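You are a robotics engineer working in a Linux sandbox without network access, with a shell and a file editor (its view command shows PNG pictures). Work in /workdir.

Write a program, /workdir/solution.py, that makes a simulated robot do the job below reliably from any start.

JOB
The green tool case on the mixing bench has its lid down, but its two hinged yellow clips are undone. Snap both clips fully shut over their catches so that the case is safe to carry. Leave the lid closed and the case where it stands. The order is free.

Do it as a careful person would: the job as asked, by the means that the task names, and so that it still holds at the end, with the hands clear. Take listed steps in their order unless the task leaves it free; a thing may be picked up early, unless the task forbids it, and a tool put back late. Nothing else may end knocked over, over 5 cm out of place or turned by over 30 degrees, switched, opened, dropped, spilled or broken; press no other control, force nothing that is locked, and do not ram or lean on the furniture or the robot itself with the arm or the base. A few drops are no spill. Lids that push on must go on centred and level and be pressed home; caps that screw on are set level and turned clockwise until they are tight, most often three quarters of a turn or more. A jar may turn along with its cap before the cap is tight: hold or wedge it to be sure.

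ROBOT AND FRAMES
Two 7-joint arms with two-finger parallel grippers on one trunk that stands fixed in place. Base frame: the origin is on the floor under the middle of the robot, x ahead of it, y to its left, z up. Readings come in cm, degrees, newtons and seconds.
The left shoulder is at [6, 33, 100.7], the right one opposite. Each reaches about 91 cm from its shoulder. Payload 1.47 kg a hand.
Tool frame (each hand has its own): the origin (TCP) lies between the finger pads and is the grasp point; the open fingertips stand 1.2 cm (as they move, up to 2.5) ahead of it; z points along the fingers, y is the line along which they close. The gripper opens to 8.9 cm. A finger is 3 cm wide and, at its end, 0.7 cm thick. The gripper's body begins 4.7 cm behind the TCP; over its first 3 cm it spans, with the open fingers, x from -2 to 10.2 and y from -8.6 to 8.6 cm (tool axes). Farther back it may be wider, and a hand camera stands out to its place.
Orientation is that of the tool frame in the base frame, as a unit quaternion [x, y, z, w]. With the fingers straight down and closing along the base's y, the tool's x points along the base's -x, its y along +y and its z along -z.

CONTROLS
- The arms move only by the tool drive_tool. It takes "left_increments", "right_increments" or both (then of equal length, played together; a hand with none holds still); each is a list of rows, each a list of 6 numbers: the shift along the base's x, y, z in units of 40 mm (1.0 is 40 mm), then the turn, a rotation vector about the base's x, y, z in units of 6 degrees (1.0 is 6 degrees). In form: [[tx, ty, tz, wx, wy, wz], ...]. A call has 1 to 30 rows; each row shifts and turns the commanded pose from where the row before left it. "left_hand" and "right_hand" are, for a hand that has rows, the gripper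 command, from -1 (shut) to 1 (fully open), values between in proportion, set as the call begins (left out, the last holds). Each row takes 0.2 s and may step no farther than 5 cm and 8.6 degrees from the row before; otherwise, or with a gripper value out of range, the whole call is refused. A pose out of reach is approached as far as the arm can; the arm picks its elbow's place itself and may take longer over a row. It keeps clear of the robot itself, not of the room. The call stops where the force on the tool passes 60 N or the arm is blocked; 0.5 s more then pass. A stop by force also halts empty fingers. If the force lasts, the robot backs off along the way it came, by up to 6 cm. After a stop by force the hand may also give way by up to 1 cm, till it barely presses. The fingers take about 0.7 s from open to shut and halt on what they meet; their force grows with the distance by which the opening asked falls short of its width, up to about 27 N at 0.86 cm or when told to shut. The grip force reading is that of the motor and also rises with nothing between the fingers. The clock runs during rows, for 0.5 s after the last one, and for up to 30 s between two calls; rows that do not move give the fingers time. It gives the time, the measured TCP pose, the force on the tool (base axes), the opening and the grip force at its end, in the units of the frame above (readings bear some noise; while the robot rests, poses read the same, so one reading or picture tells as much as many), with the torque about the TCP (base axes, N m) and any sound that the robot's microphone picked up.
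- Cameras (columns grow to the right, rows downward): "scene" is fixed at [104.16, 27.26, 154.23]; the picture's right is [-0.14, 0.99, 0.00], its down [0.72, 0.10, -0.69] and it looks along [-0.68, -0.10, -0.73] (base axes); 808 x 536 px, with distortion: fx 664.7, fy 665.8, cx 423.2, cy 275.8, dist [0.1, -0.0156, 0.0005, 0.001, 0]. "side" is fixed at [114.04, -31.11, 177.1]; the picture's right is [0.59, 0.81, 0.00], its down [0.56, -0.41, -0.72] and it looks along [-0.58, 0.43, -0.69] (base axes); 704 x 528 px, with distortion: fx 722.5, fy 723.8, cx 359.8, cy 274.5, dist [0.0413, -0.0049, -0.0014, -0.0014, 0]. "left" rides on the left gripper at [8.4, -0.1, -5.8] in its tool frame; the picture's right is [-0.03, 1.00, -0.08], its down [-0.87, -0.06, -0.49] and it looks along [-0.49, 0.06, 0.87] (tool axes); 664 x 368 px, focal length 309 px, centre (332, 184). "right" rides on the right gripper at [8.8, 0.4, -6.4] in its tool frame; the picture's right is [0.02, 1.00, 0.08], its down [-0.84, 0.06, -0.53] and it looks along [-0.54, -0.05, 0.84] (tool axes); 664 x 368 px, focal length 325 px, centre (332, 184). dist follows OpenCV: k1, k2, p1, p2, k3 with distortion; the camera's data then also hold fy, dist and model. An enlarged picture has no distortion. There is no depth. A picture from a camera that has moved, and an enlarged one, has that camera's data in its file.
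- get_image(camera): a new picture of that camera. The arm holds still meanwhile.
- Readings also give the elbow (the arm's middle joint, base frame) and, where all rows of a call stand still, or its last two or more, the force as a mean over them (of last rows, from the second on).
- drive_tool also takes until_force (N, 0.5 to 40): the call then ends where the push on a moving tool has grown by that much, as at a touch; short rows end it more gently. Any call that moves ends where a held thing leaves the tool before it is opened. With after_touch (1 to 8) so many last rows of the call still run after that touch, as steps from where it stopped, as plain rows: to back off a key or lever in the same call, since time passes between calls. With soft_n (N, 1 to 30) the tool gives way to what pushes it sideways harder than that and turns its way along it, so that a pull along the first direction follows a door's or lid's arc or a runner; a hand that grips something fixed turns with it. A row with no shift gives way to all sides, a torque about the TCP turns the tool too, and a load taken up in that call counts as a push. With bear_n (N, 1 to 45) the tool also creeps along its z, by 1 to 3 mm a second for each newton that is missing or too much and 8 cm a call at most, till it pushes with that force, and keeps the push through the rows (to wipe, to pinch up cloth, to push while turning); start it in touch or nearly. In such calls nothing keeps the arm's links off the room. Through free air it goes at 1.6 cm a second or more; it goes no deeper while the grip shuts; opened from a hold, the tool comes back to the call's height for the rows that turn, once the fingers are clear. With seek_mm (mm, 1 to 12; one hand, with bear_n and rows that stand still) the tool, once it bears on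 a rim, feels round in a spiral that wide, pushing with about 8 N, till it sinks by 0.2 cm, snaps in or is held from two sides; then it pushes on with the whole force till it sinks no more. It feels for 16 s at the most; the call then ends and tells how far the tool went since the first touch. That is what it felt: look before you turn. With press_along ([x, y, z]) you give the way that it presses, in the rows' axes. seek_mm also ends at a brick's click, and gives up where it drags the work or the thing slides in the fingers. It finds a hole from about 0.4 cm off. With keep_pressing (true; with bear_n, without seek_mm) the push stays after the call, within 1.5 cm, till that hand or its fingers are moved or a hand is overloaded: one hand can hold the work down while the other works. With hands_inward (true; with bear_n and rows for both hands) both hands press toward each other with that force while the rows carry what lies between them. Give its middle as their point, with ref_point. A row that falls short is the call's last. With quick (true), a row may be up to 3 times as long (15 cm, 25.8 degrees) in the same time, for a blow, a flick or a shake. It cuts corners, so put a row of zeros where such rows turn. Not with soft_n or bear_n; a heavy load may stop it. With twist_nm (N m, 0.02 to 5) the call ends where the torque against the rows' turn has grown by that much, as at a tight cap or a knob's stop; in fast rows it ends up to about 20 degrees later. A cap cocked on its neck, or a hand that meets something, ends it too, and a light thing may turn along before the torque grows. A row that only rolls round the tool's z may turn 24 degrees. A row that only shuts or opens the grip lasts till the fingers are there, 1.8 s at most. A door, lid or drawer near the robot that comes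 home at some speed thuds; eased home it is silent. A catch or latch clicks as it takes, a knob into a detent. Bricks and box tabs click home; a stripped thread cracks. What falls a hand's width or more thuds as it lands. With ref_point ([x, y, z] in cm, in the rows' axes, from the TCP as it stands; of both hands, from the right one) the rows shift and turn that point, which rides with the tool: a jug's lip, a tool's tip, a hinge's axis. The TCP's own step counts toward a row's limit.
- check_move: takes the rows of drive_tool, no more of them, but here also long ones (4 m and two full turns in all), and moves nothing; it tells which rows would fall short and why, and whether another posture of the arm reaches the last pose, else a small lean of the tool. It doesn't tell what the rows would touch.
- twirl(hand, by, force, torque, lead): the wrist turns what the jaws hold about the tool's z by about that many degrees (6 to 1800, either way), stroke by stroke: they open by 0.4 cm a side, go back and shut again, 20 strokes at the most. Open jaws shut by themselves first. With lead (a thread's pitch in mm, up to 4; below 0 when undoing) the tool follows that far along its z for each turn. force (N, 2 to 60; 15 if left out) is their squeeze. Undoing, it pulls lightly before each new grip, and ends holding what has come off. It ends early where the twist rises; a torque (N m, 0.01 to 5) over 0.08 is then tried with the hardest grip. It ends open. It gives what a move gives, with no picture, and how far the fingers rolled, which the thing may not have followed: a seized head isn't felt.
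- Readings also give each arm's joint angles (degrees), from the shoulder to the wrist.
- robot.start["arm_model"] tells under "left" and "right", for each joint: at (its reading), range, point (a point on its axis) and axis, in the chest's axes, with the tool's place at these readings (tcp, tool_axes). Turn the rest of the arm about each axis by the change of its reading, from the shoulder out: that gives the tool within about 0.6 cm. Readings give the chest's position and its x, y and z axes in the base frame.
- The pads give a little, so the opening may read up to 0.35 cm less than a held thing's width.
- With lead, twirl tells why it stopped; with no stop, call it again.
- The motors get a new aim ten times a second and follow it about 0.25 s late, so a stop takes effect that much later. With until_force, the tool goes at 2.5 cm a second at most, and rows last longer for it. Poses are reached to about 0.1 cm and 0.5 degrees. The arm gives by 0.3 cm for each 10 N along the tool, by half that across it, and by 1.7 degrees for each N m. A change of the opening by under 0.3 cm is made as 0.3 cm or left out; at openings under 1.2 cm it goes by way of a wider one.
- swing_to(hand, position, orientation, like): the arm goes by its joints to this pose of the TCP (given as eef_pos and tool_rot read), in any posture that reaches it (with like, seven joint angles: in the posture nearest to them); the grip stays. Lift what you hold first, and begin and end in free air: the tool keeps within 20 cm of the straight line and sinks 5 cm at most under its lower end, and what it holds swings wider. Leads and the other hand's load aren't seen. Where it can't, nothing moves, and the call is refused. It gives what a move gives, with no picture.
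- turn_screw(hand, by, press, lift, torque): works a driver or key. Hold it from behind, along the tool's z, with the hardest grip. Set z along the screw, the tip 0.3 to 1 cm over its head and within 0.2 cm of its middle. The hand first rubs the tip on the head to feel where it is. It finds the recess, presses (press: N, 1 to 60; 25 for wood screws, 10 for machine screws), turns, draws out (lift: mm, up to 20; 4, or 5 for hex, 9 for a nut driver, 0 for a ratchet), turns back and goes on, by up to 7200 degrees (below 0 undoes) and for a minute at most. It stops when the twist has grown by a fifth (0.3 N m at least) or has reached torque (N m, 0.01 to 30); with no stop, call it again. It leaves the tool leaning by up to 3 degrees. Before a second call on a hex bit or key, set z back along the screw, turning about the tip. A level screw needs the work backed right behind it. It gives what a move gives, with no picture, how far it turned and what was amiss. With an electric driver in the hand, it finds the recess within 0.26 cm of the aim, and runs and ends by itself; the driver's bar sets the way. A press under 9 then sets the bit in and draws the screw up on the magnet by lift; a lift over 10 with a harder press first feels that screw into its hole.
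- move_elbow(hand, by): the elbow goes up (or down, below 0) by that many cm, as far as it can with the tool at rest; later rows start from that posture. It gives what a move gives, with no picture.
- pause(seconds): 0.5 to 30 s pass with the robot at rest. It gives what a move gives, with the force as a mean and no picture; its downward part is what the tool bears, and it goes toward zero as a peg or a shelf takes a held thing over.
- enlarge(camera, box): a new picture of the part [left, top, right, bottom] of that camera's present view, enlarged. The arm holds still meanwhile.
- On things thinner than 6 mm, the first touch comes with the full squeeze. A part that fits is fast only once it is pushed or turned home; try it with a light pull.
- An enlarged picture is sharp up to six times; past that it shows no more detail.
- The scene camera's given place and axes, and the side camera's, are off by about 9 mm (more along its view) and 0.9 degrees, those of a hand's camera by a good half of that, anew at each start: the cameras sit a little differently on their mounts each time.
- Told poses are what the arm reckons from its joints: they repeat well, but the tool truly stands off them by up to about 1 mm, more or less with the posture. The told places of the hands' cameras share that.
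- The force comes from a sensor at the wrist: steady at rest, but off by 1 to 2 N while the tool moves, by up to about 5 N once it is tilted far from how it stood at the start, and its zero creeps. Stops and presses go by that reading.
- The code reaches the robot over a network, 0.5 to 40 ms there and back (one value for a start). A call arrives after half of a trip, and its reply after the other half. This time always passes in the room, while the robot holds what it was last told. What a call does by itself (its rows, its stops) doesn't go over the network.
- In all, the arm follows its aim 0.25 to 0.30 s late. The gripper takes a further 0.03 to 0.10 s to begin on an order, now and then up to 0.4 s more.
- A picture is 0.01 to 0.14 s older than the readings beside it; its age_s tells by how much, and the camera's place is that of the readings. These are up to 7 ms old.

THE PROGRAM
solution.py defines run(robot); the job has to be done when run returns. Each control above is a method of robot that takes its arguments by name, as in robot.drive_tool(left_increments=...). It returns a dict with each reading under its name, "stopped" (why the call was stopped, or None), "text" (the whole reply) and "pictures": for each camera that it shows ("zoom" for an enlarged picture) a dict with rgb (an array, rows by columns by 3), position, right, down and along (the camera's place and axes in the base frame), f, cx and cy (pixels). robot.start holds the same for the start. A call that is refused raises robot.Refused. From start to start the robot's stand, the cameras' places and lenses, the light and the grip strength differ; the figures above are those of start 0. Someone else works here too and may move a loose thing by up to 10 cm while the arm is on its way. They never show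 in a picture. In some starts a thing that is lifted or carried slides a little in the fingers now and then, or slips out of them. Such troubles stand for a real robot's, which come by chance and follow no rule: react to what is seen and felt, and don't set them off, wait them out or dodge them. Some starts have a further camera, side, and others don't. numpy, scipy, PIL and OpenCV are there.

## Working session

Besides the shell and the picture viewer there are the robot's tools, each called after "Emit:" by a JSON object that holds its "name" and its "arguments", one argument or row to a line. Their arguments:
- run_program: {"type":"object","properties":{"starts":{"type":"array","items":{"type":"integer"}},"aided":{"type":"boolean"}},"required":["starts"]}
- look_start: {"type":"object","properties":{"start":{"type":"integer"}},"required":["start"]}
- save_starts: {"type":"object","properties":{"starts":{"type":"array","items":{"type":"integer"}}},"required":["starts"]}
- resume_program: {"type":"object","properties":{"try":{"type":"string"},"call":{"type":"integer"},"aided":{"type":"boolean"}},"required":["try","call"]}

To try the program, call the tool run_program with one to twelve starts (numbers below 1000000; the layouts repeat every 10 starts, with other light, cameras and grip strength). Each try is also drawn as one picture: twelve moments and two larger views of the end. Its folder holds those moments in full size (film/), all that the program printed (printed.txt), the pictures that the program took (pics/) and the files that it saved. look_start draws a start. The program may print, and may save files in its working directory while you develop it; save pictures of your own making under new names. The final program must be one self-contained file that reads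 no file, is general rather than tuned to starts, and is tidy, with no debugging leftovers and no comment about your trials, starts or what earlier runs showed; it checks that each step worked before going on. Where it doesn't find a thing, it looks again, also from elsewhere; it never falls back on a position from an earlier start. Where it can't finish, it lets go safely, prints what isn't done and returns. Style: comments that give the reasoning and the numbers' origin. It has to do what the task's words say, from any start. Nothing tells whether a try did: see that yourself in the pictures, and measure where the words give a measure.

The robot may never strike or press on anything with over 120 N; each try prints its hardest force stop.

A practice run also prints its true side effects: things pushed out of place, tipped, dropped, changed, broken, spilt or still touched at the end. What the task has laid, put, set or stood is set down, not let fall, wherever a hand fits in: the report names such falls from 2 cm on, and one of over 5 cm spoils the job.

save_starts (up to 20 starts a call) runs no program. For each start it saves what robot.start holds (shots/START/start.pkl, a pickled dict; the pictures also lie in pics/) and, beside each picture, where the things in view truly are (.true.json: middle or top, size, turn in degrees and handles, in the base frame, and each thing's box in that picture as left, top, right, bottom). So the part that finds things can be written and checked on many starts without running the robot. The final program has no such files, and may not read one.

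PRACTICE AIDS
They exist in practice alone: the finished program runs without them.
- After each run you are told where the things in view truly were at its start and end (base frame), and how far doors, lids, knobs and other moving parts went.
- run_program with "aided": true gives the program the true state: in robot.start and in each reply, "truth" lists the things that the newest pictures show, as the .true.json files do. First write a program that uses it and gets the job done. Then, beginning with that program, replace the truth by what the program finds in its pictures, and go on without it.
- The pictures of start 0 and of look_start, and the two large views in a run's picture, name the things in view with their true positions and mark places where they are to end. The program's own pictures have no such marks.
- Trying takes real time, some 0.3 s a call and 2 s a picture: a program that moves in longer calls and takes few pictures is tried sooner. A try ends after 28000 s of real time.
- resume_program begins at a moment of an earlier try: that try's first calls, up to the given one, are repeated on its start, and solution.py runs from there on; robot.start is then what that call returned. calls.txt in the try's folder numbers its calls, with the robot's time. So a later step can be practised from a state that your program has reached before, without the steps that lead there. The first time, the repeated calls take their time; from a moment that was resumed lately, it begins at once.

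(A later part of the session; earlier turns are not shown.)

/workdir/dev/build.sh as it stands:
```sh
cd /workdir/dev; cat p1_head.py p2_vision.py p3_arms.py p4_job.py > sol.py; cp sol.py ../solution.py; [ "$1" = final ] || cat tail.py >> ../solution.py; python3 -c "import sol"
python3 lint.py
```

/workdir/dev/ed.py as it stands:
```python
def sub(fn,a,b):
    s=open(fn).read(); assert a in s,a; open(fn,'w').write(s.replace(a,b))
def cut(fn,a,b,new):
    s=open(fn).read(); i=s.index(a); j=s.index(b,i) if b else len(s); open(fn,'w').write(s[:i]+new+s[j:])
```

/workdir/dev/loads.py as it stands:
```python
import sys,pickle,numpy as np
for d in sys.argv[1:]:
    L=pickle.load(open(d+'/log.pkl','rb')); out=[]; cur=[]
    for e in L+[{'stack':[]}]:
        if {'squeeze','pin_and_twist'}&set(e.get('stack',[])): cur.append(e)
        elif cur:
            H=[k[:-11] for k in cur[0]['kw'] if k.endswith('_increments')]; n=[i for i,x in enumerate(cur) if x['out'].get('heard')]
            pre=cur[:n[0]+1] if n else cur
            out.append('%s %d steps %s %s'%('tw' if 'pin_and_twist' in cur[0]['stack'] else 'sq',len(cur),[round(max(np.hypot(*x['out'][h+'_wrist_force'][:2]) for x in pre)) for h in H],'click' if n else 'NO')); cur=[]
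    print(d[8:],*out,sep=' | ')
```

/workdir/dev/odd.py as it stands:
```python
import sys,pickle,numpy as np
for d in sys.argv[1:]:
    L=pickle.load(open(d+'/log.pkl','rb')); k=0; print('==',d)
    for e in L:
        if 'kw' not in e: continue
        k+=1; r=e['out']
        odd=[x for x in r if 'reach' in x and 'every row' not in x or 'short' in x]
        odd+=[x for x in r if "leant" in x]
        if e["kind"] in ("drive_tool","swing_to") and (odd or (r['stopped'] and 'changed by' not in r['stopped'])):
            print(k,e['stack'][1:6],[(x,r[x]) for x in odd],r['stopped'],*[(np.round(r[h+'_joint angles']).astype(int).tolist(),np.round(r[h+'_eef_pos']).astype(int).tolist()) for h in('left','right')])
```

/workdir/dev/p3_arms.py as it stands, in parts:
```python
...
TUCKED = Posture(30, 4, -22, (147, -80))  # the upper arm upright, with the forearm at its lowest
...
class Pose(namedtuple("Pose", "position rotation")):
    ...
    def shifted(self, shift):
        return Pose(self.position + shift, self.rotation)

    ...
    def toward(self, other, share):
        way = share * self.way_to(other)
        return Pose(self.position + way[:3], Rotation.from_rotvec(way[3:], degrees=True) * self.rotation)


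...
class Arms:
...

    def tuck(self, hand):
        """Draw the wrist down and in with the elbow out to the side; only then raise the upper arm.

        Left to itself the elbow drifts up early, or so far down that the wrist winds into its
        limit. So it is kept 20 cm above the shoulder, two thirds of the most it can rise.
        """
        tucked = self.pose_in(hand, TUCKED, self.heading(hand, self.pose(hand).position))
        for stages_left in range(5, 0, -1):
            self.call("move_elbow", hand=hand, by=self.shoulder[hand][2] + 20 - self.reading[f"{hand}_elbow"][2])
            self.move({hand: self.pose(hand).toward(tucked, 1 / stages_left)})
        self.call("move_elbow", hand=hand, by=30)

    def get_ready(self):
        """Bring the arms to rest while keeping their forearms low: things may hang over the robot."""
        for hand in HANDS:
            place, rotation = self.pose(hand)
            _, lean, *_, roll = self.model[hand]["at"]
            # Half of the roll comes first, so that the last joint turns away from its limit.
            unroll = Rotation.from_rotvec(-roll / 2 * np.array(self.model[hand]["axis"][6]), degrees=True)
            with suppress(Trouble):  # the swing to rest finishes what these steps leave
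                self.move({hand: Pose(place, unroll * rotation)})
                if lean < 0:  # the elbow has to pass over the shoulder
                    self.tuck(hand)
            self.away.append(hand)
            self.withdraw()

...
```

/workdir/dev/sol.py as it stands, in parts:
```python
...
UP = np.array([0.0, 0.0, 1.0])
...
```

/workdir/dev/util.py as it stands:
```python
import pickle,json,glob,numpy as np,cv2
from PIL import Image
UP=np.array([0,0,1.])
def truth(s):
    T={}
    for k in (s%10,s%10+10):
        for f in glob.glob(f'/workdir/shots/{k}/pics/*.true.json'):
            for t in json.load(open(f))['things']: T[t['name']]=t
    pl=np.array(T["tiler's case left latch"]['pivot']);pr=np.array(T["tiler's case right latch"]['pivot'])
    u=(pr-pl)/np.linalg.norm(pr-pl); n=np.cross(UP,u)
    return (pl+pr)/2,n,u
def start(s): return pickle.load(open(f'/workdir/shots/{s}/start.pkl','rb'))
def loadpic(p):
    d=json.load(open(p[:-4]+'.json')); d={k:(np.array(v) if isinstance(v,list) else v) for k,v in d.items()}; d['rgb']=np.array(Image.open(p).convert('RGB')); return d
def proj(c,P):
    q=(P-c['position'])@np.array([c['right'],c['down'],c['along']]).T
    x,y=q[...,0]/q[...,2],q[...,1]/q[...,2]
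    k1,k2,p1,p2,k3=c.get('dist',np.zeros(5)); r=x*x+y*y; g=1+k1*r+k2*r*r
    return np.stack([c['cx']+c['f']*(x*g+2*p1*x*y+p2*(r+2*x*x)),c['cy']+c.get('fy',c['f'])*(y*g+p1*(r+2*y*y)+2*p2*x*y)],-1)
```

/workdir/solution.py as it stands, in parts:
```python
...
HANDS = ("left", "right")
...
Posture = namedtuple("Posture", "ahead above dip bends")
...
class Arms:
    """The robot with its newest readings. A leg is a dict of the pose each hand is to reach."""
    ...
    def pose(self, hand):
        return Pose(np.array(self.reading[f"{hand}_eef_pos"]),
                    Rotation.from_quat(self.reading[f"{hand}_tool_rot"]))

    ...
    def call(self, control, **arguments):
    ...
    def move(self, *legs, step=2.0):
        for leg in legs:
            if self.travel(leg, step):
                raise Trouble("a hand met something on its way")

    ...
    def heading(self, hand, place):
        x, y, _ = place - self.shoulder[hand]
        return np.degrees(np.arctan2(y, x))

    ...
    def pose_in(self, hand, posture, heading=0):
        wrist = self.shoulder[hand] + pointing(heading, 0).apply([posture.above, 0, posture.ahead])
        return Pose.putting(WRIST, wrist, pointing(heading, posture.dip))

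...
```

```bash
cd /workdir/dev; sh build.sh final; cat >> ../solution.py <<'E'

def run(robot):
    h='right'; st=dict(robot.start); a=Arms.__new__(Arms); a.robot=robot; a.reading=st; a.grip=dict.fromkeys(HANDS,-1); a.clicked=False; a.shoulder={h:np.array([6,-33,100.7])}
    def el(by):
        r=a.call('move_elbow',hand=h,by=by)
        print(' ',round(by),np.round(r[h+'_joint angles']).astype(int).tolist(),r[h+'_elbow'][2],[k for k in r if 'leant' in k],r['clock'])
    hd=a.heading(h,a.pose(h).position)
    for p in (Posture(30,4,-10,0),Posture(32,4,-22,0),Posture(30,4,-22,0),Posture(28,1,-22,0)):
        print(p); a.move({h:a.pose_in(h,p,hd)})
        el(119-a.reading[h+'_elbow'][2]); el(30); el(119-a.reading[h+'_elbow'][2])
E
```

```text
(no output)
```

Emit:
{"name": "resume_program", "arguments": {
  "try": "031_start40",
  "call": 24
}}

```text
start 40: the program ran to its end; ended at 58 s after 16 calls; force stops 0; side effects: none; picture: runs/033_start40/film.png
truly, at the start (base frame, cm): tiler's case left latch middle [55.6, 23.4, 91.1], turned to 80.0 degrees (shut 0.0, open 80.0); tiler's case right latch middle [75.3, 18.0, 91.1], turned to 80.0 degrees (shut 0.0, open 80.0); mixing scale tare button middle [41.3, 54.1, 87.9], slid to -0.0 (shut 0.0, open 0.2); tiler's case lid middle [69.2, 34.4, 95.5], turned to -0.0 degrees (shut 0.0, open 105.0); tiler's case middle [69.3, 34.6, 89.4], turned -15.0 degrees; mixing scale middle [40.0, 64.2, 86.9], turned -25.0 degrees
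truly, at the end (base frame, cm): tiler's case left latch middle [55.6, 23.4, 91.1], turned to 80.0 degrees (shut 0.0, open 80.0); tiler's case right latch middle [75.3, 18.0, 91.1], turned to 80.0 degrees (shut 0.0, open 80.0); tiler's case lid middle [69.2, 34.4, 95.5], turned to -0.0 degrees (shut 0.0, open 105.0); tiler's case middle [69.3, 34.6, 89.4], turned -15.0 degrees; paint pot middle [87.0, 53.5, 91.5], turned 30.0 degrees; orange sponge middle [98.0, 40.6, 88.0]; primer pot middle [72.7, 61.2, 91.0], turned 14.0 degrees
truly, parts that move: tiler's case left latch turns from 0 (shut) to 80 (open) degrees: 80 at the start, 80 to 80 on the way, 80 at the end; tiler's case right latch turns from 0 (shut) to 80 (open) degrees: 80 at the start, 80 to 80 on the way, 80 at the end; mixing scale tare button slides from 0 (shut) to 2 (open) mm: -0 at the start, -0 to -0 on the way, -0 at the end; tiler's case lid turns from 0 (shut) to 105 (open) degrees: -0 at the start, -0 to -0 on the way, -0 at the end
Posture(ahead=30, above=4, dip=-10, bends=0)
  -1 [143, -52, -79, 146, 11, -74, -59] 119.49 [] 41.1
  30 [136, -13, -91, 148, 4, -70, -15] 129.3 [] 42.6
  -10 [143, -51, -80, 146, 11, -74, -59] 119.81 [] 44.0
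Posture(ahead=32, above=4, dip=-22, bends=0)
  0 [145, -53, -82, 144, -1, -79, -58] 118.9 [] 46.2
  30 [155, -10, -112, 144, -1, -80, -10] 129.2 [] 47.7
  -10 [145, -54, -82, 144, -2, -79, -58] 118.7 [] 49.3
Posture(ahead=30, above=4, dip=-22, bends=0)
  0 [141, -53, -79, 148, 0, -80, -58] 119.09 [] 50.9
  30 [135, -10, -92, 148, -1, -81, -10] 129.49 [] 52.4
  -10 [141, -53, -79, 148, 0, -80, -58] 118.99 [] 53.9
Posture(ahead=28, above=1, dip=-22, bends=0)
  0 [142, -54, -83, 153, -4, -86, -57] 118.5 [] 55.6
  30 [143, -15, -99, 152, -1, -87, -15] 128.8 [] 57.0
  -10 [142, -51, -83, 153, -3, -86, -54] 119.7 [] 58.4
```

```bash
cd /workdir/dev; python3 - <<'E'
from ed import *
cut('p3_arms.py','    def tuck(self','    def get_ready(self','''    def tuck(self, hand):
        """Draw the wrist down and in, and only then stand the upper arm up.

        On the way the elbow must neither drift above where it started, nor sink to less than
        two thirds of its 29 cm over the shoulder, which would wind the wrist into its limit.
        """
        tucked = self.pose_in(hand, TUCKED, self.heading(hand, self.pose(hand).position))
        band = self.shoulder[hand][2] + 19, self.robot.start[f"{hand}_elbow"][2]
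        for stages_left in range(5, 0, -1):
            height = self.reading[f"{hand}_elbow"][2]
            drift = float(height - np.clip(height, *band))
            if abs(drift) > 1:
                self.call("move_elbow", hand=hand, by=-drift)
            self.move({hand: self.pose(hand).toward(tucked, 1 / stages_left)})
        for _ in range(3):
            if self.call("move_elbow", hand=hand, by=30)[f"{hand}_joint angles"][1] > -20:
                break
            self.move({hand: self.pose(hand).shifted(-UP)})  # a small move frees an elbow that won't rise

''')
E
sh build.sh
```

```text
(no output)
```

Emit:
{"name": "run_program", "arguments": {
  "starts": [40,45,13,14,16,18,19,22],
  "aided": true
}}

```text
start 40: the program ran to its end; ended at 202 s after 121 calls; force stops 0; side effects: none; picture: runs/034_start40/film.png
truly, at the start (base frame, cm): tiler's case left latch middle [55.6, 23.4, 91.1], turned to 80.0 degrees (shut 0.0, open 80.0); tiler's case right latch middle [75.3, 18.0, 91.1], turned to 80.0 degrees (shut 0.0, open 80.0); mixing scale tare button middle [41.3, 54.1, 87.9], slid to -0.0 (shut 0.0, open 0.2); tiler's case lid middle [69.2, 34.4, 95.5], turned to -0.0 degrees (shut 0.0, open 105.0); tiler's case middle [69.3, 34.6, 89.4], turned -15.0 degrees; mixing scale middle [40.0, 64.2, 86.9], turned -25.0 degrees
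truly, at the end (base frame, cm): tiler's case left latch middle [56.1, 25.0, 92.6], turned to 0.0 degrees (shut 0.0, open 80.0); tiler's case right latch middle [75.8, 19.6, 92.6], turned to 0.0 degrees (shut 0.0, open 80.0); tiler's case lid middle [69.2, 34.3, 95.5], turned to -0.0 degrees (shut 0.0, open 105.0); tiler's case middle [69.2, 34.5, 89.4], turned -15.0 degrees; paint pot middle [87.0, 53.5, 91.5], turned 30.0 degrees; orange sponge middle [98.0, 40.6, 88.0]; primer pot middle [72.7, 61.2, 91.0], turned 14.0 degrees; mug middle [92.3, -13.1, 80.8], turned -42.0 degrees
truly, parts that move: tiler's case left latch turns from 0 (shut) to 80 (open) degrees: 80 at the start, -0 to 80 on the way, 0 at the end; tiler's case right latch turns from 0 (shut) to 80 (open) degrees: 80 at the start, -0 to 80 on the way, 0 at the end; mixing scale tare button slides from 0 (shut) to 2 (open) mm: -0 at the start, -0 to -0 on the way, -0 at the end; tiler's case lid turns from 0 (shut) to 105 (open) degrees: -0 at the start, -0 to -0 on the way, -0 at the end
The left clip is shut.
The right clip is shut.

start 45: the program ran to its end; ended at 228 s after 136 calls; force stops 0; side effects: none; picture: runs/034_start45/film.png
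truly, at the start (base frame, cm): tiler's case left latch middle [62.8, 9.7, 90.6], turned to 80.0 degrees (shut 0.0, open 80.0); tiler's case right latch middle [74.8, -6.8, 90.6], turned to 80.0 degrees (shut 0.0, open 80.0); mixing scale tare button middle [42.2, 34.8, 87.4], slid to -0.0 (shut 0.0, open 0.2); mixing scale middle [52.0, 37.8, 86.4], turned -105.0 degrees
truly, at the end (base frame, cm): tiler's case left latch middle [64.2, 10.8, 92.1], turned to 0.0 degrees (shut 0.0, open 80.0); tiler's case right latch middle [76.2, -5.7, 92.1], turned to 0.0 degrees (shut 0.0, open 80.0); primer pot middle [88.5, 41.0, 90.5], turned 14.0 degrees; plaster pot middle [74.5, 47.6, 90.0], turned 74.0 degrees; tiler's case lid middle [80.2, 9.8, 94.9], turned to -0.0 degrees (shut 0.0, open 105.0); paint pot middle [100.1, 27.0, 91.0], turned 58.0 degrees; tiler's case middle [80.4, 9.9, 88.9], turned -54.0 degrees; mixing scale middle [52.0, 37.8, 86.4], turned -105.0 degrees; mixing scale tare button middle [42.2, 34.8, 87.4], slid to -0.0 (shut 0.0, open 0.2)
truly, parts that move: tiler's case left latch turns from 0 (shut) to 80 (open) degrees: 80 at the start, -0 to 80 on the way, 0 at the end; tiler's case right latch turns from 0 (shut) to 80 (open) degrees: 80 at the start, -0 to 80 on the way, 0 at the end; mixing scale tare button slides from 0 (shut) to 2 (open) mm: -0 at the start, -0 to -0 on the way, -0 at the end; tiler's case lid turns from 0 (shut) to 105 (open) degrees: -0 at the start, -0 to -0 on the way, -0 at the end
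The left clip is shut.
The right clip is shut.

start 13: the program ran to its end; ended at 205 s after 118 calls; force stops 0; side effects: none; picture: runs/034_start13/film.png
truly, at the start (base frame, cm): tiler's case left latch middle [59.7, -2.3, 90.9], turned to 80.0 degrees (shut 0.0, open 80.0); tiler's case right latch middle [59.8, -22.7, 90.9], turned to 80.0 degrees (shut 0.0, open 80.0); tiler's case lid middle [73.9, -12.4, 95.2], turned to -0.0 degrees (shut 0.0, open 105.0); mixing scale tare button middle [61.7, 12.3, 87.7], slid to -0.0 (shut 0.0, open 0.2); tiler's case middle [74.1, -12.4, 89.2], turned -90.0 degrees
truly, at the end (base frame, cm): tiler's case left latch middle [61.1, -2.5, 92.4], turned to 0.0 degrees (shut 0.0, open 80.0); tiler's case right latch middle [61.1, -22.9, 92.4], turned to 0.0 degrees (shut 0.0, open 80.0); tiler's case lid middle [73.5, -12.7, 95.2], turned to -0.0 degrees (shut 0.0, open 105.0); paddle mixer head middle [98.3, 50.0, 123.8], turned to 60.0 degrees (shut 0.0, open 60.0); mixing scale middle [70.2, 17.9, 86.7], turned -89.0 degrees; orange sponge middle [96.7, -37.1, 87.8]; tiler's case middle [73.7, -12.7, 89.2], turned -90.0 degrees; mixing scale tare button middle [61.7, 12.3, 87.7], slid to -0.0 (shut 0.0, open 0.2); paint pot middle [101.4, -18.8, 91.3], turned 26.0 degrees; paddle mixer cord middle [106.1, 37.6, 91.3]; plaster pot middle [102.8, 17.6, 90.3], turned 37.0 degrees; primer pot middle [97.9, -5.0, 90.8], turned -7.0 degrees
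truly, parts that move: tiler's case left latch turns from 0 (shut) to 80 (open) degrees: 80 at the start, -0 to 80 on the way, 0 at the end; tiler's case right latch turns from 0 (shut) to 80 (open) degrees: 80 at the start, -0 to 80 on the way, 0 at the end; tiler's case lid turns from 0 (shut) to 105 (open) degrees: -0 at the start, -0 to -0 on the way, -0 at the end; mixing scale tare button slides from 0 (shut) to 2 (open) mm: -0 at the start, -0 to -0 on the way, -0 at the end; paddle mixer head turns from 0 (shut) to 60 (open) degrees: 60 at the start, 60 to 60 on the way, 60 at the end
The left clip is shut.
The right clip is shut.

start 14: the program ran to its end; ended at 202 s after 115 calls; force stops 0; side effects: none; picture: runs/034_start14/film.png
truly, at the start (base frame, cm): tiler's case left latch middle [51.3, 4.8, 91.7], turned to 80.0 degrees (shut 0.0, open 80.0); tiler's case right latch middle [58.1, -14.5, 91.7], turned to 80.0 degrees (shut 0.0, open 80.0); tiler's case lid middle [68.0, -0.2, 96.1], turned to -0.0 degrees (shut 0.0, open 105.0); mixing scale tare button middle [45.8, 32.6, 88.5], slid to -0.0 (shut 0.0, open 0.2); tiler's case middle [68.2, -0.1, 90.0], turned -71.0 degrees
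truly, at the end (base frame, cm): tiler's case left latch middle [52.9, 5.3, 93.2], turned to 0.0 degrees (shut 0.0, open 80.0); tiler's case right latch middle [59.7, -13.9, 93.2], turned to 0.0 degrees (shut 0.0, open 80.0); orange sponge middle [97.5, -19.9, 88.6]; mixing scale middle [53.5, 39.4, 87.5], turned -81.0 degrees; tiler's case lid middle [68.0, -0.2, 96.1], turned to -0.0 degrees (shut 0.0, open 105.0); paint pot middle [96.9, -8.7, 92.1], turned 45.0 degrees; kettle lid middle [94.6, -63.9, 98.1], turned to -0.0 degrees (shut 0.0, open 82.0); mixing scale tare button middle [45.8, 32.6, 88.5], slid to -0.0 (shut 0.0, open 0.2); kettle plug middle [111.2, -51.8, 98.6], turned -85.0 degrees; tiler's case middle [68.2, -0.1, 90.0], turned -71.0 degrees
truly, parts that move: tiler's case left latch turns from 0 (shut) to 80 (open) degrees: 80 at the start, -0 to 80 on the way, 0 at the end; tiler's case right latch turns from 0 (shut) to 80 (open) degrees: 80 at the start, 0 to 80 on the way, 0 at the end; tiler's case lid turns from 0 (shut) to 105 (open) degrees: -0 at the start, -0 to -0 on the way, -0 at the end; mixing scale tare button slides from 0 (shut) to 2 (open) mm: -0 at the start, -0 to -0 on the way, -0 at the end; kettle lid turns from 0 (shut) to 82 (open) degrees: -0 at the start, -0 to -0 on the way, -0 at the end
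The left clip is shut.
The right clip is shut.

start 16: the program ran to its end; ended at 217 s after 129 calls; force stops 0; side effects: none; picture: runs/034_start16/film.png
truly, at the start (base frame, cm): tiler's case left latch middle [55.3, -7.1, 90.8], turned to 80.0 degrees (shut 0.0, open 80.0); tiler's case right latch middle [57.4, -27.4, 90.8], turned to 80.0 degrees (shut 0.0, open 80.0); mixing scale tare button middle [57.2, 25.0, 87.5], slid to -0.0 (shut 0.0, open 0.2); mixing scale middle [66.1, 19.8, 86.5], turned -153.0 degrees; tiler's case lid middle [70.4, -15.8, 95.1], turned to -0.0 degrees (shut 0.0, open 105.0)
truly, at the end (base frame, cm): tiler's case left latch middle [57.0, -6.9, 92.2], turned to 0.0 degrees (shut 0.0, open 80.0); tiler's case right latch middle [59.1, -27.2, 92.2], turned to -0.0 degrees (shut 0.0, open 80.0); tiler's case lid middle [70.4, -15.8, 95.1], turned to -0.0 degrees (shut 0.0, open 105.0); orange sponge middle [91.9, -38.2, 87.7]; paint pot middle [93.8, -20.2, 91.2], turned -36.0 degrees; mixing scale middle [66.1, 19.8, 86.5], turned -153.0 degrees; tiler's case middle [70.6, -15.8, 89.0], turned -84.0 degrees; mixing scale tare button middle [57.2, 25.0, 87.5], slid to -0.0 (shut 0.0, open 0.2); primer pot middle [92.3, -6.0, 90.7], turned -42.0 degrees
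truly, parts that move: tiler's case left latch turns from 0 (shut) to 80 (open) degrees: 80 at the start, -0 to 80 on the way, 0 at the end; tiler's case right latch turns from 0 (shut) to 80 (open) degrees: 80 at the start, -0 to 80 on the way, -0 at the end; mixing scale tare button slides from 0 (shut) to 2 (open) mm: -0 at the start, -0 to -0 on the way, -0 at the end; tiler's case lid turns from 0 (shut) to 105 (open) degrees: -0 at the start, -0 to -0 on the way, -0 at the end
The left clip is shut.
The right clip is shut.

start 18: the program ran to its end; ended at 211 s after 131 calls; force stops 0; side effects: none; picture: runs/034_start18/film.png
truly, at the start (base frame, cm): tiler's case left latch middle [48.8, 1.1, 91.1], turned to 80.0 degrees (shut 0.0, open 80.0); tiler's case right latch middle [53.8, -18.7, 91.1], turned to 80.0 degrees (shut 0.0, open 80.0); tiler's case lid middle [65.1, -5.4, 95.4], turned to -0.0 degrees (shut 0.0, open 105.0); mixing scale tare button middle [47.7, 32.6, 87.9], slid to -0.0 (shut 0.0, open 0.2); tiler's case middle [65.3, -5.3, 89.3], turned -76.0 degrees; mixing scale middle [57.5, 35.7, 86.8], turned -105.0 degrees
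truly, at the end (base frame, cm): tiler's case left latch middle [50.3, 1.4, 92.5], turned to 0.0 degrees (shut 0.0, open 80.0); tiler's case right latch middle [55.3, -18.3, 92.5], turned to 0.0 degrees (shut 0.0, open 80.0); paddle mixer plug middle [101.8, 45.2, 105.9], turned -89.0 degrees; plaster pot middle [92.6, 28.6, 90.5], turned -15.0 degrees; paddle mixer head middle [87.1, 61.0, 124.0], turned to 60.0 degrees (shut 0.0, open 60.0); orange sponge middle [92.4, -25.9, 88.0]; mixing scale middle [57.5, 35.7, 86.8], turned -105.0 degrees; paddle mixer cord middle [95.9, 49.2, 91.4]; tiler's case lid middle [64.8, -5.4, 95.4], turned to -0.0 degrees (shut 0.0, open 105.0); paint pot middle [92.8, -9.6, 91.5], turned -41.0 degrees; primer pot middle [91.6, 6.9, 91.0], turned 15.0 degrees; mixing scale tare button middle [47.7, 32.6, 87.9], slid to -0.0 (shut 0.0, open 0.2); kettle plug middle [103.7, -58.7, 97.9], turned -89.0 degrees; tiler's case middle [65.0, -5.3, 89.3], turned -76.0 degrees; kettle lid middle [86.3, -69.6, 97.4], turned to -0.0 degrees (shut 0.0, open 82.0)
truly, parts that move: tiler's case left latch turns from 0 (shut) to 80 (open) degrees: 80 at the start, -0 to 80 on the way, 0 at the end; tiler's case right latch turns from 0 (shut) to 80 (open) degrees: 80 at the start, -0 to 80 on the way, 0 at the end; tiler's case lid turns from 0 (shut) to 105 (open) degrees: -0 at the start, -0 to -0 on the way, -0 at the end; mixing scale tare button slides from 0 (shut) to 2 (open) mm: -0 at the start, -0 to -0 on the way, -0 at the end; paddle mixer head turns from 0 (shut) to 60 (open) degrees: 60 at the start, 60 to 60 on the way, 60 at the end; kettle lid turns from 0 (shut) to 82 (open) degrees: -0 at the start, -0 to -0 on the way, -0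 at the end
The left clip is shut.
The right clip is shut.

start 19: the program ran to its end; ended at 312 s after 173 calls; force stops 0; side effects: none; picture: runs/034_start19/film.png
truly, at the start (base frame, cm): tiler's case left latch middle [42.5, -28.0, 90.3], turned to 80.0 degrees (shut 0.0, open 80.0); tiler's case right latch middle [33.0, -46.1, 90.3], turned to 80.0 degrees (shut 0.0, open 80.0); tiler's case lid middle [50.3, -43.7, 94.6], turned to -0.0 degrees (shut 0.0, open 105.0); tiler's case middle [50.4, -43.8, 88.6], turned -118.0 degrees; paint pot middle [62.9, -66.4, 90.7], turned -80.0 degrees; orange sponge middle [57.2, -77.1, 87.2]; mixing scale tare button middle [60.0, -19.4, 87.1], slid to -0.0 (shut 0.0, open 0.2); primer pot middle [75.0, -51.7, 90.2], turned -29.0 degrees
truly, at the end (base frame, cm): tiler's case left latch middle [44.0, -29.0, 91.8], turned to 0.0 degrees (shut 0.0, open 80.0); tiler's case right latch middle [34.6, -47.1, 91.8], turned to 0.0 degrees (shut 0.0, open 80.0); plaster pot middle [87.1, -29.5, 89.7], turned -90.0 degrees; primer pot middle [75.0, -51.7, 90.2], turned -29.0 degrees; mixing scale middle [69.3, -15.2, 86.1], turned -98.0 degrees; tiler's case lid middle [50.3, -43.8, 94.6], turned to -0.0 degrees (shut 0.0, open 105.0); mixing scale tare button middle [60.0, -19.4, 87.1], slid to -0.0 (shut 0.0, open 0.2); paddle mixer plug middle [110.9, -29.5, 105.2], turned -130.0 degrees; black gauging cup middle [103.5, 39.3, 91.7], turned -40.0 degrees; tiler's case middle [50.5, -43.9, 88.6], turned -118.0 degrees; paddle mixer cord middle [109.1, -22.6, 90.7]; paint pot middle [62.9, -66.4, 90.7], turned -80.0 degrees; green gauging cup middle [114.3, 30.3, 91.7], turned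 -40.0 degrees
truly, parts that move: tiler's case left latch turns from 0 (shut) to 80 (open) degrees: 80 at the start, -0 to 80 on the way, 0 at the end; tiler's case right latch turns from 0 (shut) to 80 (open) degrees: 80 at the start, -0 to 80 on the way, 0 at the end; tiler's case lid turns from 0 (shut) to 105 (open) degrees: -0 at the start, -0 to -0 on the way, -0 at the end; mixing scale tare button slides from 0 (shut) to 2 (open) mm: -0 at the start, -0 to -0 on the way, -0 at the end
The right clip: the left hand fell short.
The right clip: the left hand fell short.
The left clip is shut.
The right clip is shut.

start 22: the program ran to its end; ended at 244 s after 135 calls; force stops 0; side effects: none; picture: runs/034_start22/film.png
truly, at the start (base frame, cm): tiler's case left latch middle [32.5, -43.2, 90.2], turned to 80.0 degrees (shut 0.0, open 80.0); tiler's case right latch middle [18.4, -58.0, 90.2], turned to 80.0 degrees (shut 0.0, open 80.0); tiler's case lid middle [35.7, -60.3, 94.6], turned to -0.0 degrees (shut 0.0, open 105.0); tiler's case middle [35.9, -60.5, 88.5], turned -134.0 degrees; paint pot middle [46.6, -78.3, 90.6], turned -46.0 degrees; orange sponge middle [38.0, -90.3, 87.1]; mixing scale tare button middle [48.1, -36.0, 87.0], slid to -0.0 (shut 0.0, open 0.2)
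truly, at the end (base frame, cm): tiler's case left latch middle [33.6, -44.4, 91.7], turned to 0.0 degrees (shut 0.0, open 80.0); tiler's case right latch middle [19.6, -59.3, 91.7], turned to 0.0 degrees (shut 0.0, open 80.0); paddle mixer head middle [104.0, -33.5, 123.2], turned to 60.0 degrees (shut 0.0, open 60.0); paddle mixer plug middle [100.3, -54.7, 105.1], turned -142.0 degrees; plaster pot middle [74.6, -54.6, 89.6], turned -64.0 degrees; mixing scale middle [57.6, -32.2, 86.0], turned -100.0 degrees; paddle mixer cord middle [99.9, -47.5, 90.6]; mixing scale tare button middle [48.1, -36.0, 87.0], slid to -0.0 (shut 0.0, open 0.2); black gauging cup middle [107.2, 14.1, 91.6], turned -52.0 degrees
truly, parts that move: tiler's case left latch turns from 0 (shut) to 80 (open) degrees: 80 at the start, -0 to 80 on the way, 0 at the end; tiler's case right latch turns from 0 (shut) to 80 (open) degrees: 80 at the start, -0 to 80 on the way, 0 at the end; tiler's case lid turns from 0 (shut) to 105 (open) degrees: -0 at the start, -0 to -0 on the way, -0 at the end; mixing scale tare button slides from 0 (shut) to 2 (open) mm: -0 at the start, -0 to -0 on the way, -0 at the end; paddle mixer head turns from 0 (shut) to 60 (open) degrees: 60 at the start, 60 to 60 on the way, 60 at the end
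The right clip: the arms can't take it between them.
The right clip: the arms can't take it between them.
The left clip is shut.
The right clip is shut.
```

```bash
cd /workdir/dev; python3 odd.py ../runs/034_start* | grep -v "tuck" | cut -c1-420; python3 rep.py fit,plan,check ../runs/034_start19 | cut -c1-200; python3 loads.py ../runs/034_start* ../runs/02[478]_start{11,35,50,100} 2>&1 | cut -c1-160 | head -40
```

```text
== ../runs/034_start13
== ../runs/034_start14
== ../runs/034_start16
== ../runs/034_start18
== ../runs/034_start19
85 ['drive', 'travel', 'feel', '<genexpr>', 'raise_clip'] [('left hand out of reach, approached as far as the arm can', 'row 15 (row 15: the arm would meet the other arm; short by 0.4 cm and 0.0 degrees)')] None ([74, 34, 6, 97, 45, -11, -44], [28, -39, 97]) ([-52, 9, 20, 113, 9, 39, -32], [56, -63, 97])
86 ['drive', 'travel', 'feel', '<genexpr>', 'raise_clip'] [('left hand out of reach, approached as far as the arm can', 'row 1 (row 1: the arm would meet the other arm; short by 0.4 cm and 0.0 degrees)')] None ([74, 34, 6, 97, 45, -11, -44], [28, -39, 97]) ([-52, 9, 20, 113, 9, 39, -32], [56, -63, 97])
106 ['drive', 'travel', 'feel', '<genexpr>', 'raise_clip'] [('left hand out of reach, approached as far as the arm can', 'row 12 (row 12: the arm would meet the other arm; short by 0.3 cm and 0.0 degrees)')] None ([77, 32, 3, 98, 43, -10, -40], [28, -38, 98]) ([-54, 10, 22, 113, 8, 39, -31], [56, -63, 97])
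107 ['drive', 'travel', 'feel', '<genexpr>', 'raise_clip'] [('left hand out of reach, approached as far as the arm can', 'row 1 (row 1: the arm would meet the other arm; short by 0.4 cm and 0.0 degrees)')] None ([77, 32, 3, 98, 43, -10, -40], [28, -38, 98]) ([-54, 10, 22, 113, 8, 39, -31], [56, -63, 97])
164 ['drive', 'nudge', 'let_go', 'shut_by_twisting', 'shut'] [] stopped in row 8 (right hand): the held thing left the tool; the commanded pose is now the measured one ([45, 30, 11, 92, -14, 19, 9], [49, -27, 98]) ([62, -84, -61, 136, -48, 98, 65], [36, -44, 96])
== ../runs/034_start22
126 ['drive', 'nudge', 'let_go', 'shut_by_twisting', 'shut'] [] stopped in row 8 (right hand): the held thing left the tool; the commanded pose is now the measured one ([70, 49, -10, 78, -29, -15, 34], [38, -43, 98]) ([-52, -27, -12, 143, 7, 76, -10], [22, -56, 95])
== ../runs/034_start40
== ../runs/034_start45
== ../runs/034_start19
21 fit 0.00 -0.22 0.46 yaw 0.1 sc 1.000 ang 96 78 [80.0, 80.0]
23 fit 0.13 -0.40 -0.34 yaw 0.4 sc 1.000 ang 87 88 [80.0, 80.0]
28 fit 0.26 -0.42 -0.01 yaw 0.4 sc 0.989 ang 85 87 [80.0, 80.0]
31 every row is in reach
32 plan [('left', 10.2, -15, 42), ('right', 10, 40, 62)]
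34 fit 0.22 -0.21 -0.01 yaw 0.2 sc 1.004 ang 83 88 [80.0, 80.0]
65 fit 0.20 -0.19 -0.01 yaw 0.0 sc 1.005 ang -2 83 [0.0, 80.0]
72 every row is in reach
73 plan [('left', -10.2, -45, 42), ('right', -14, 20, 70)]
75 fit 0.19 -0.32 -0.01 yaw 0.8 sc 0.999 ang -2 95 [0.0, 80.0]
93 every row is in reach
94 plan [('left', -10.2, -45, 42), ('right', -14, 20, 70)]
96 fit 0.22 -0.22 -0.01 yaw 0.4 sc 1.003 ang -2 87 [0.0, 80.0]
114 fit 0.10 -0.48 -0.01 yaw 1.4 sc 1.001 ang 14 95 [0.0, 80.0]
167 fit 0.23 -0.13 -0.01 yaw -0.4 sc 1.009 ang 7 -2 [0.0, 0.0]
034_start13 | sq 10 steps [16, 17] click | sq 14 steps [22, 23] click
034_start14 | sq 9 steps [6, 11] click | sq 14 steps [4, 9] click
034_start16 | sq 13 steps [23, 24] click | sq 16 steps [20, 23] click
034_start18 | sq 15 steps [25, 25] click | sq 21 steps [25, 28] click
034_start19 | sq 7 steps [7, 10] click | tw 22 steps [6, 8] click
034_start22 | sq 12 steps [15, 18] click | tw 22 steps [8, 10] click
034_start40 | sq 9 steps [7, 11] click | sq 13 steps [8, 11] click
034_start45 | sq 11 steps [21, 23] click | sq 29 steps [25, 29] click
024_start11 | sq 13 steps [13, 16] click | sq 15 steps [17, 21] click
028_start35 | sq 13 steps [26, 26] click | sq 22 steps [27, 29] click
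024_start50
027_start50 | sq 13 steps [17, 17] click | sq 26 steps [21, 23] click
024_start100
027_start100 | sq 11 steps [10, 13] click | sq 11 steps [7, 10] click
```

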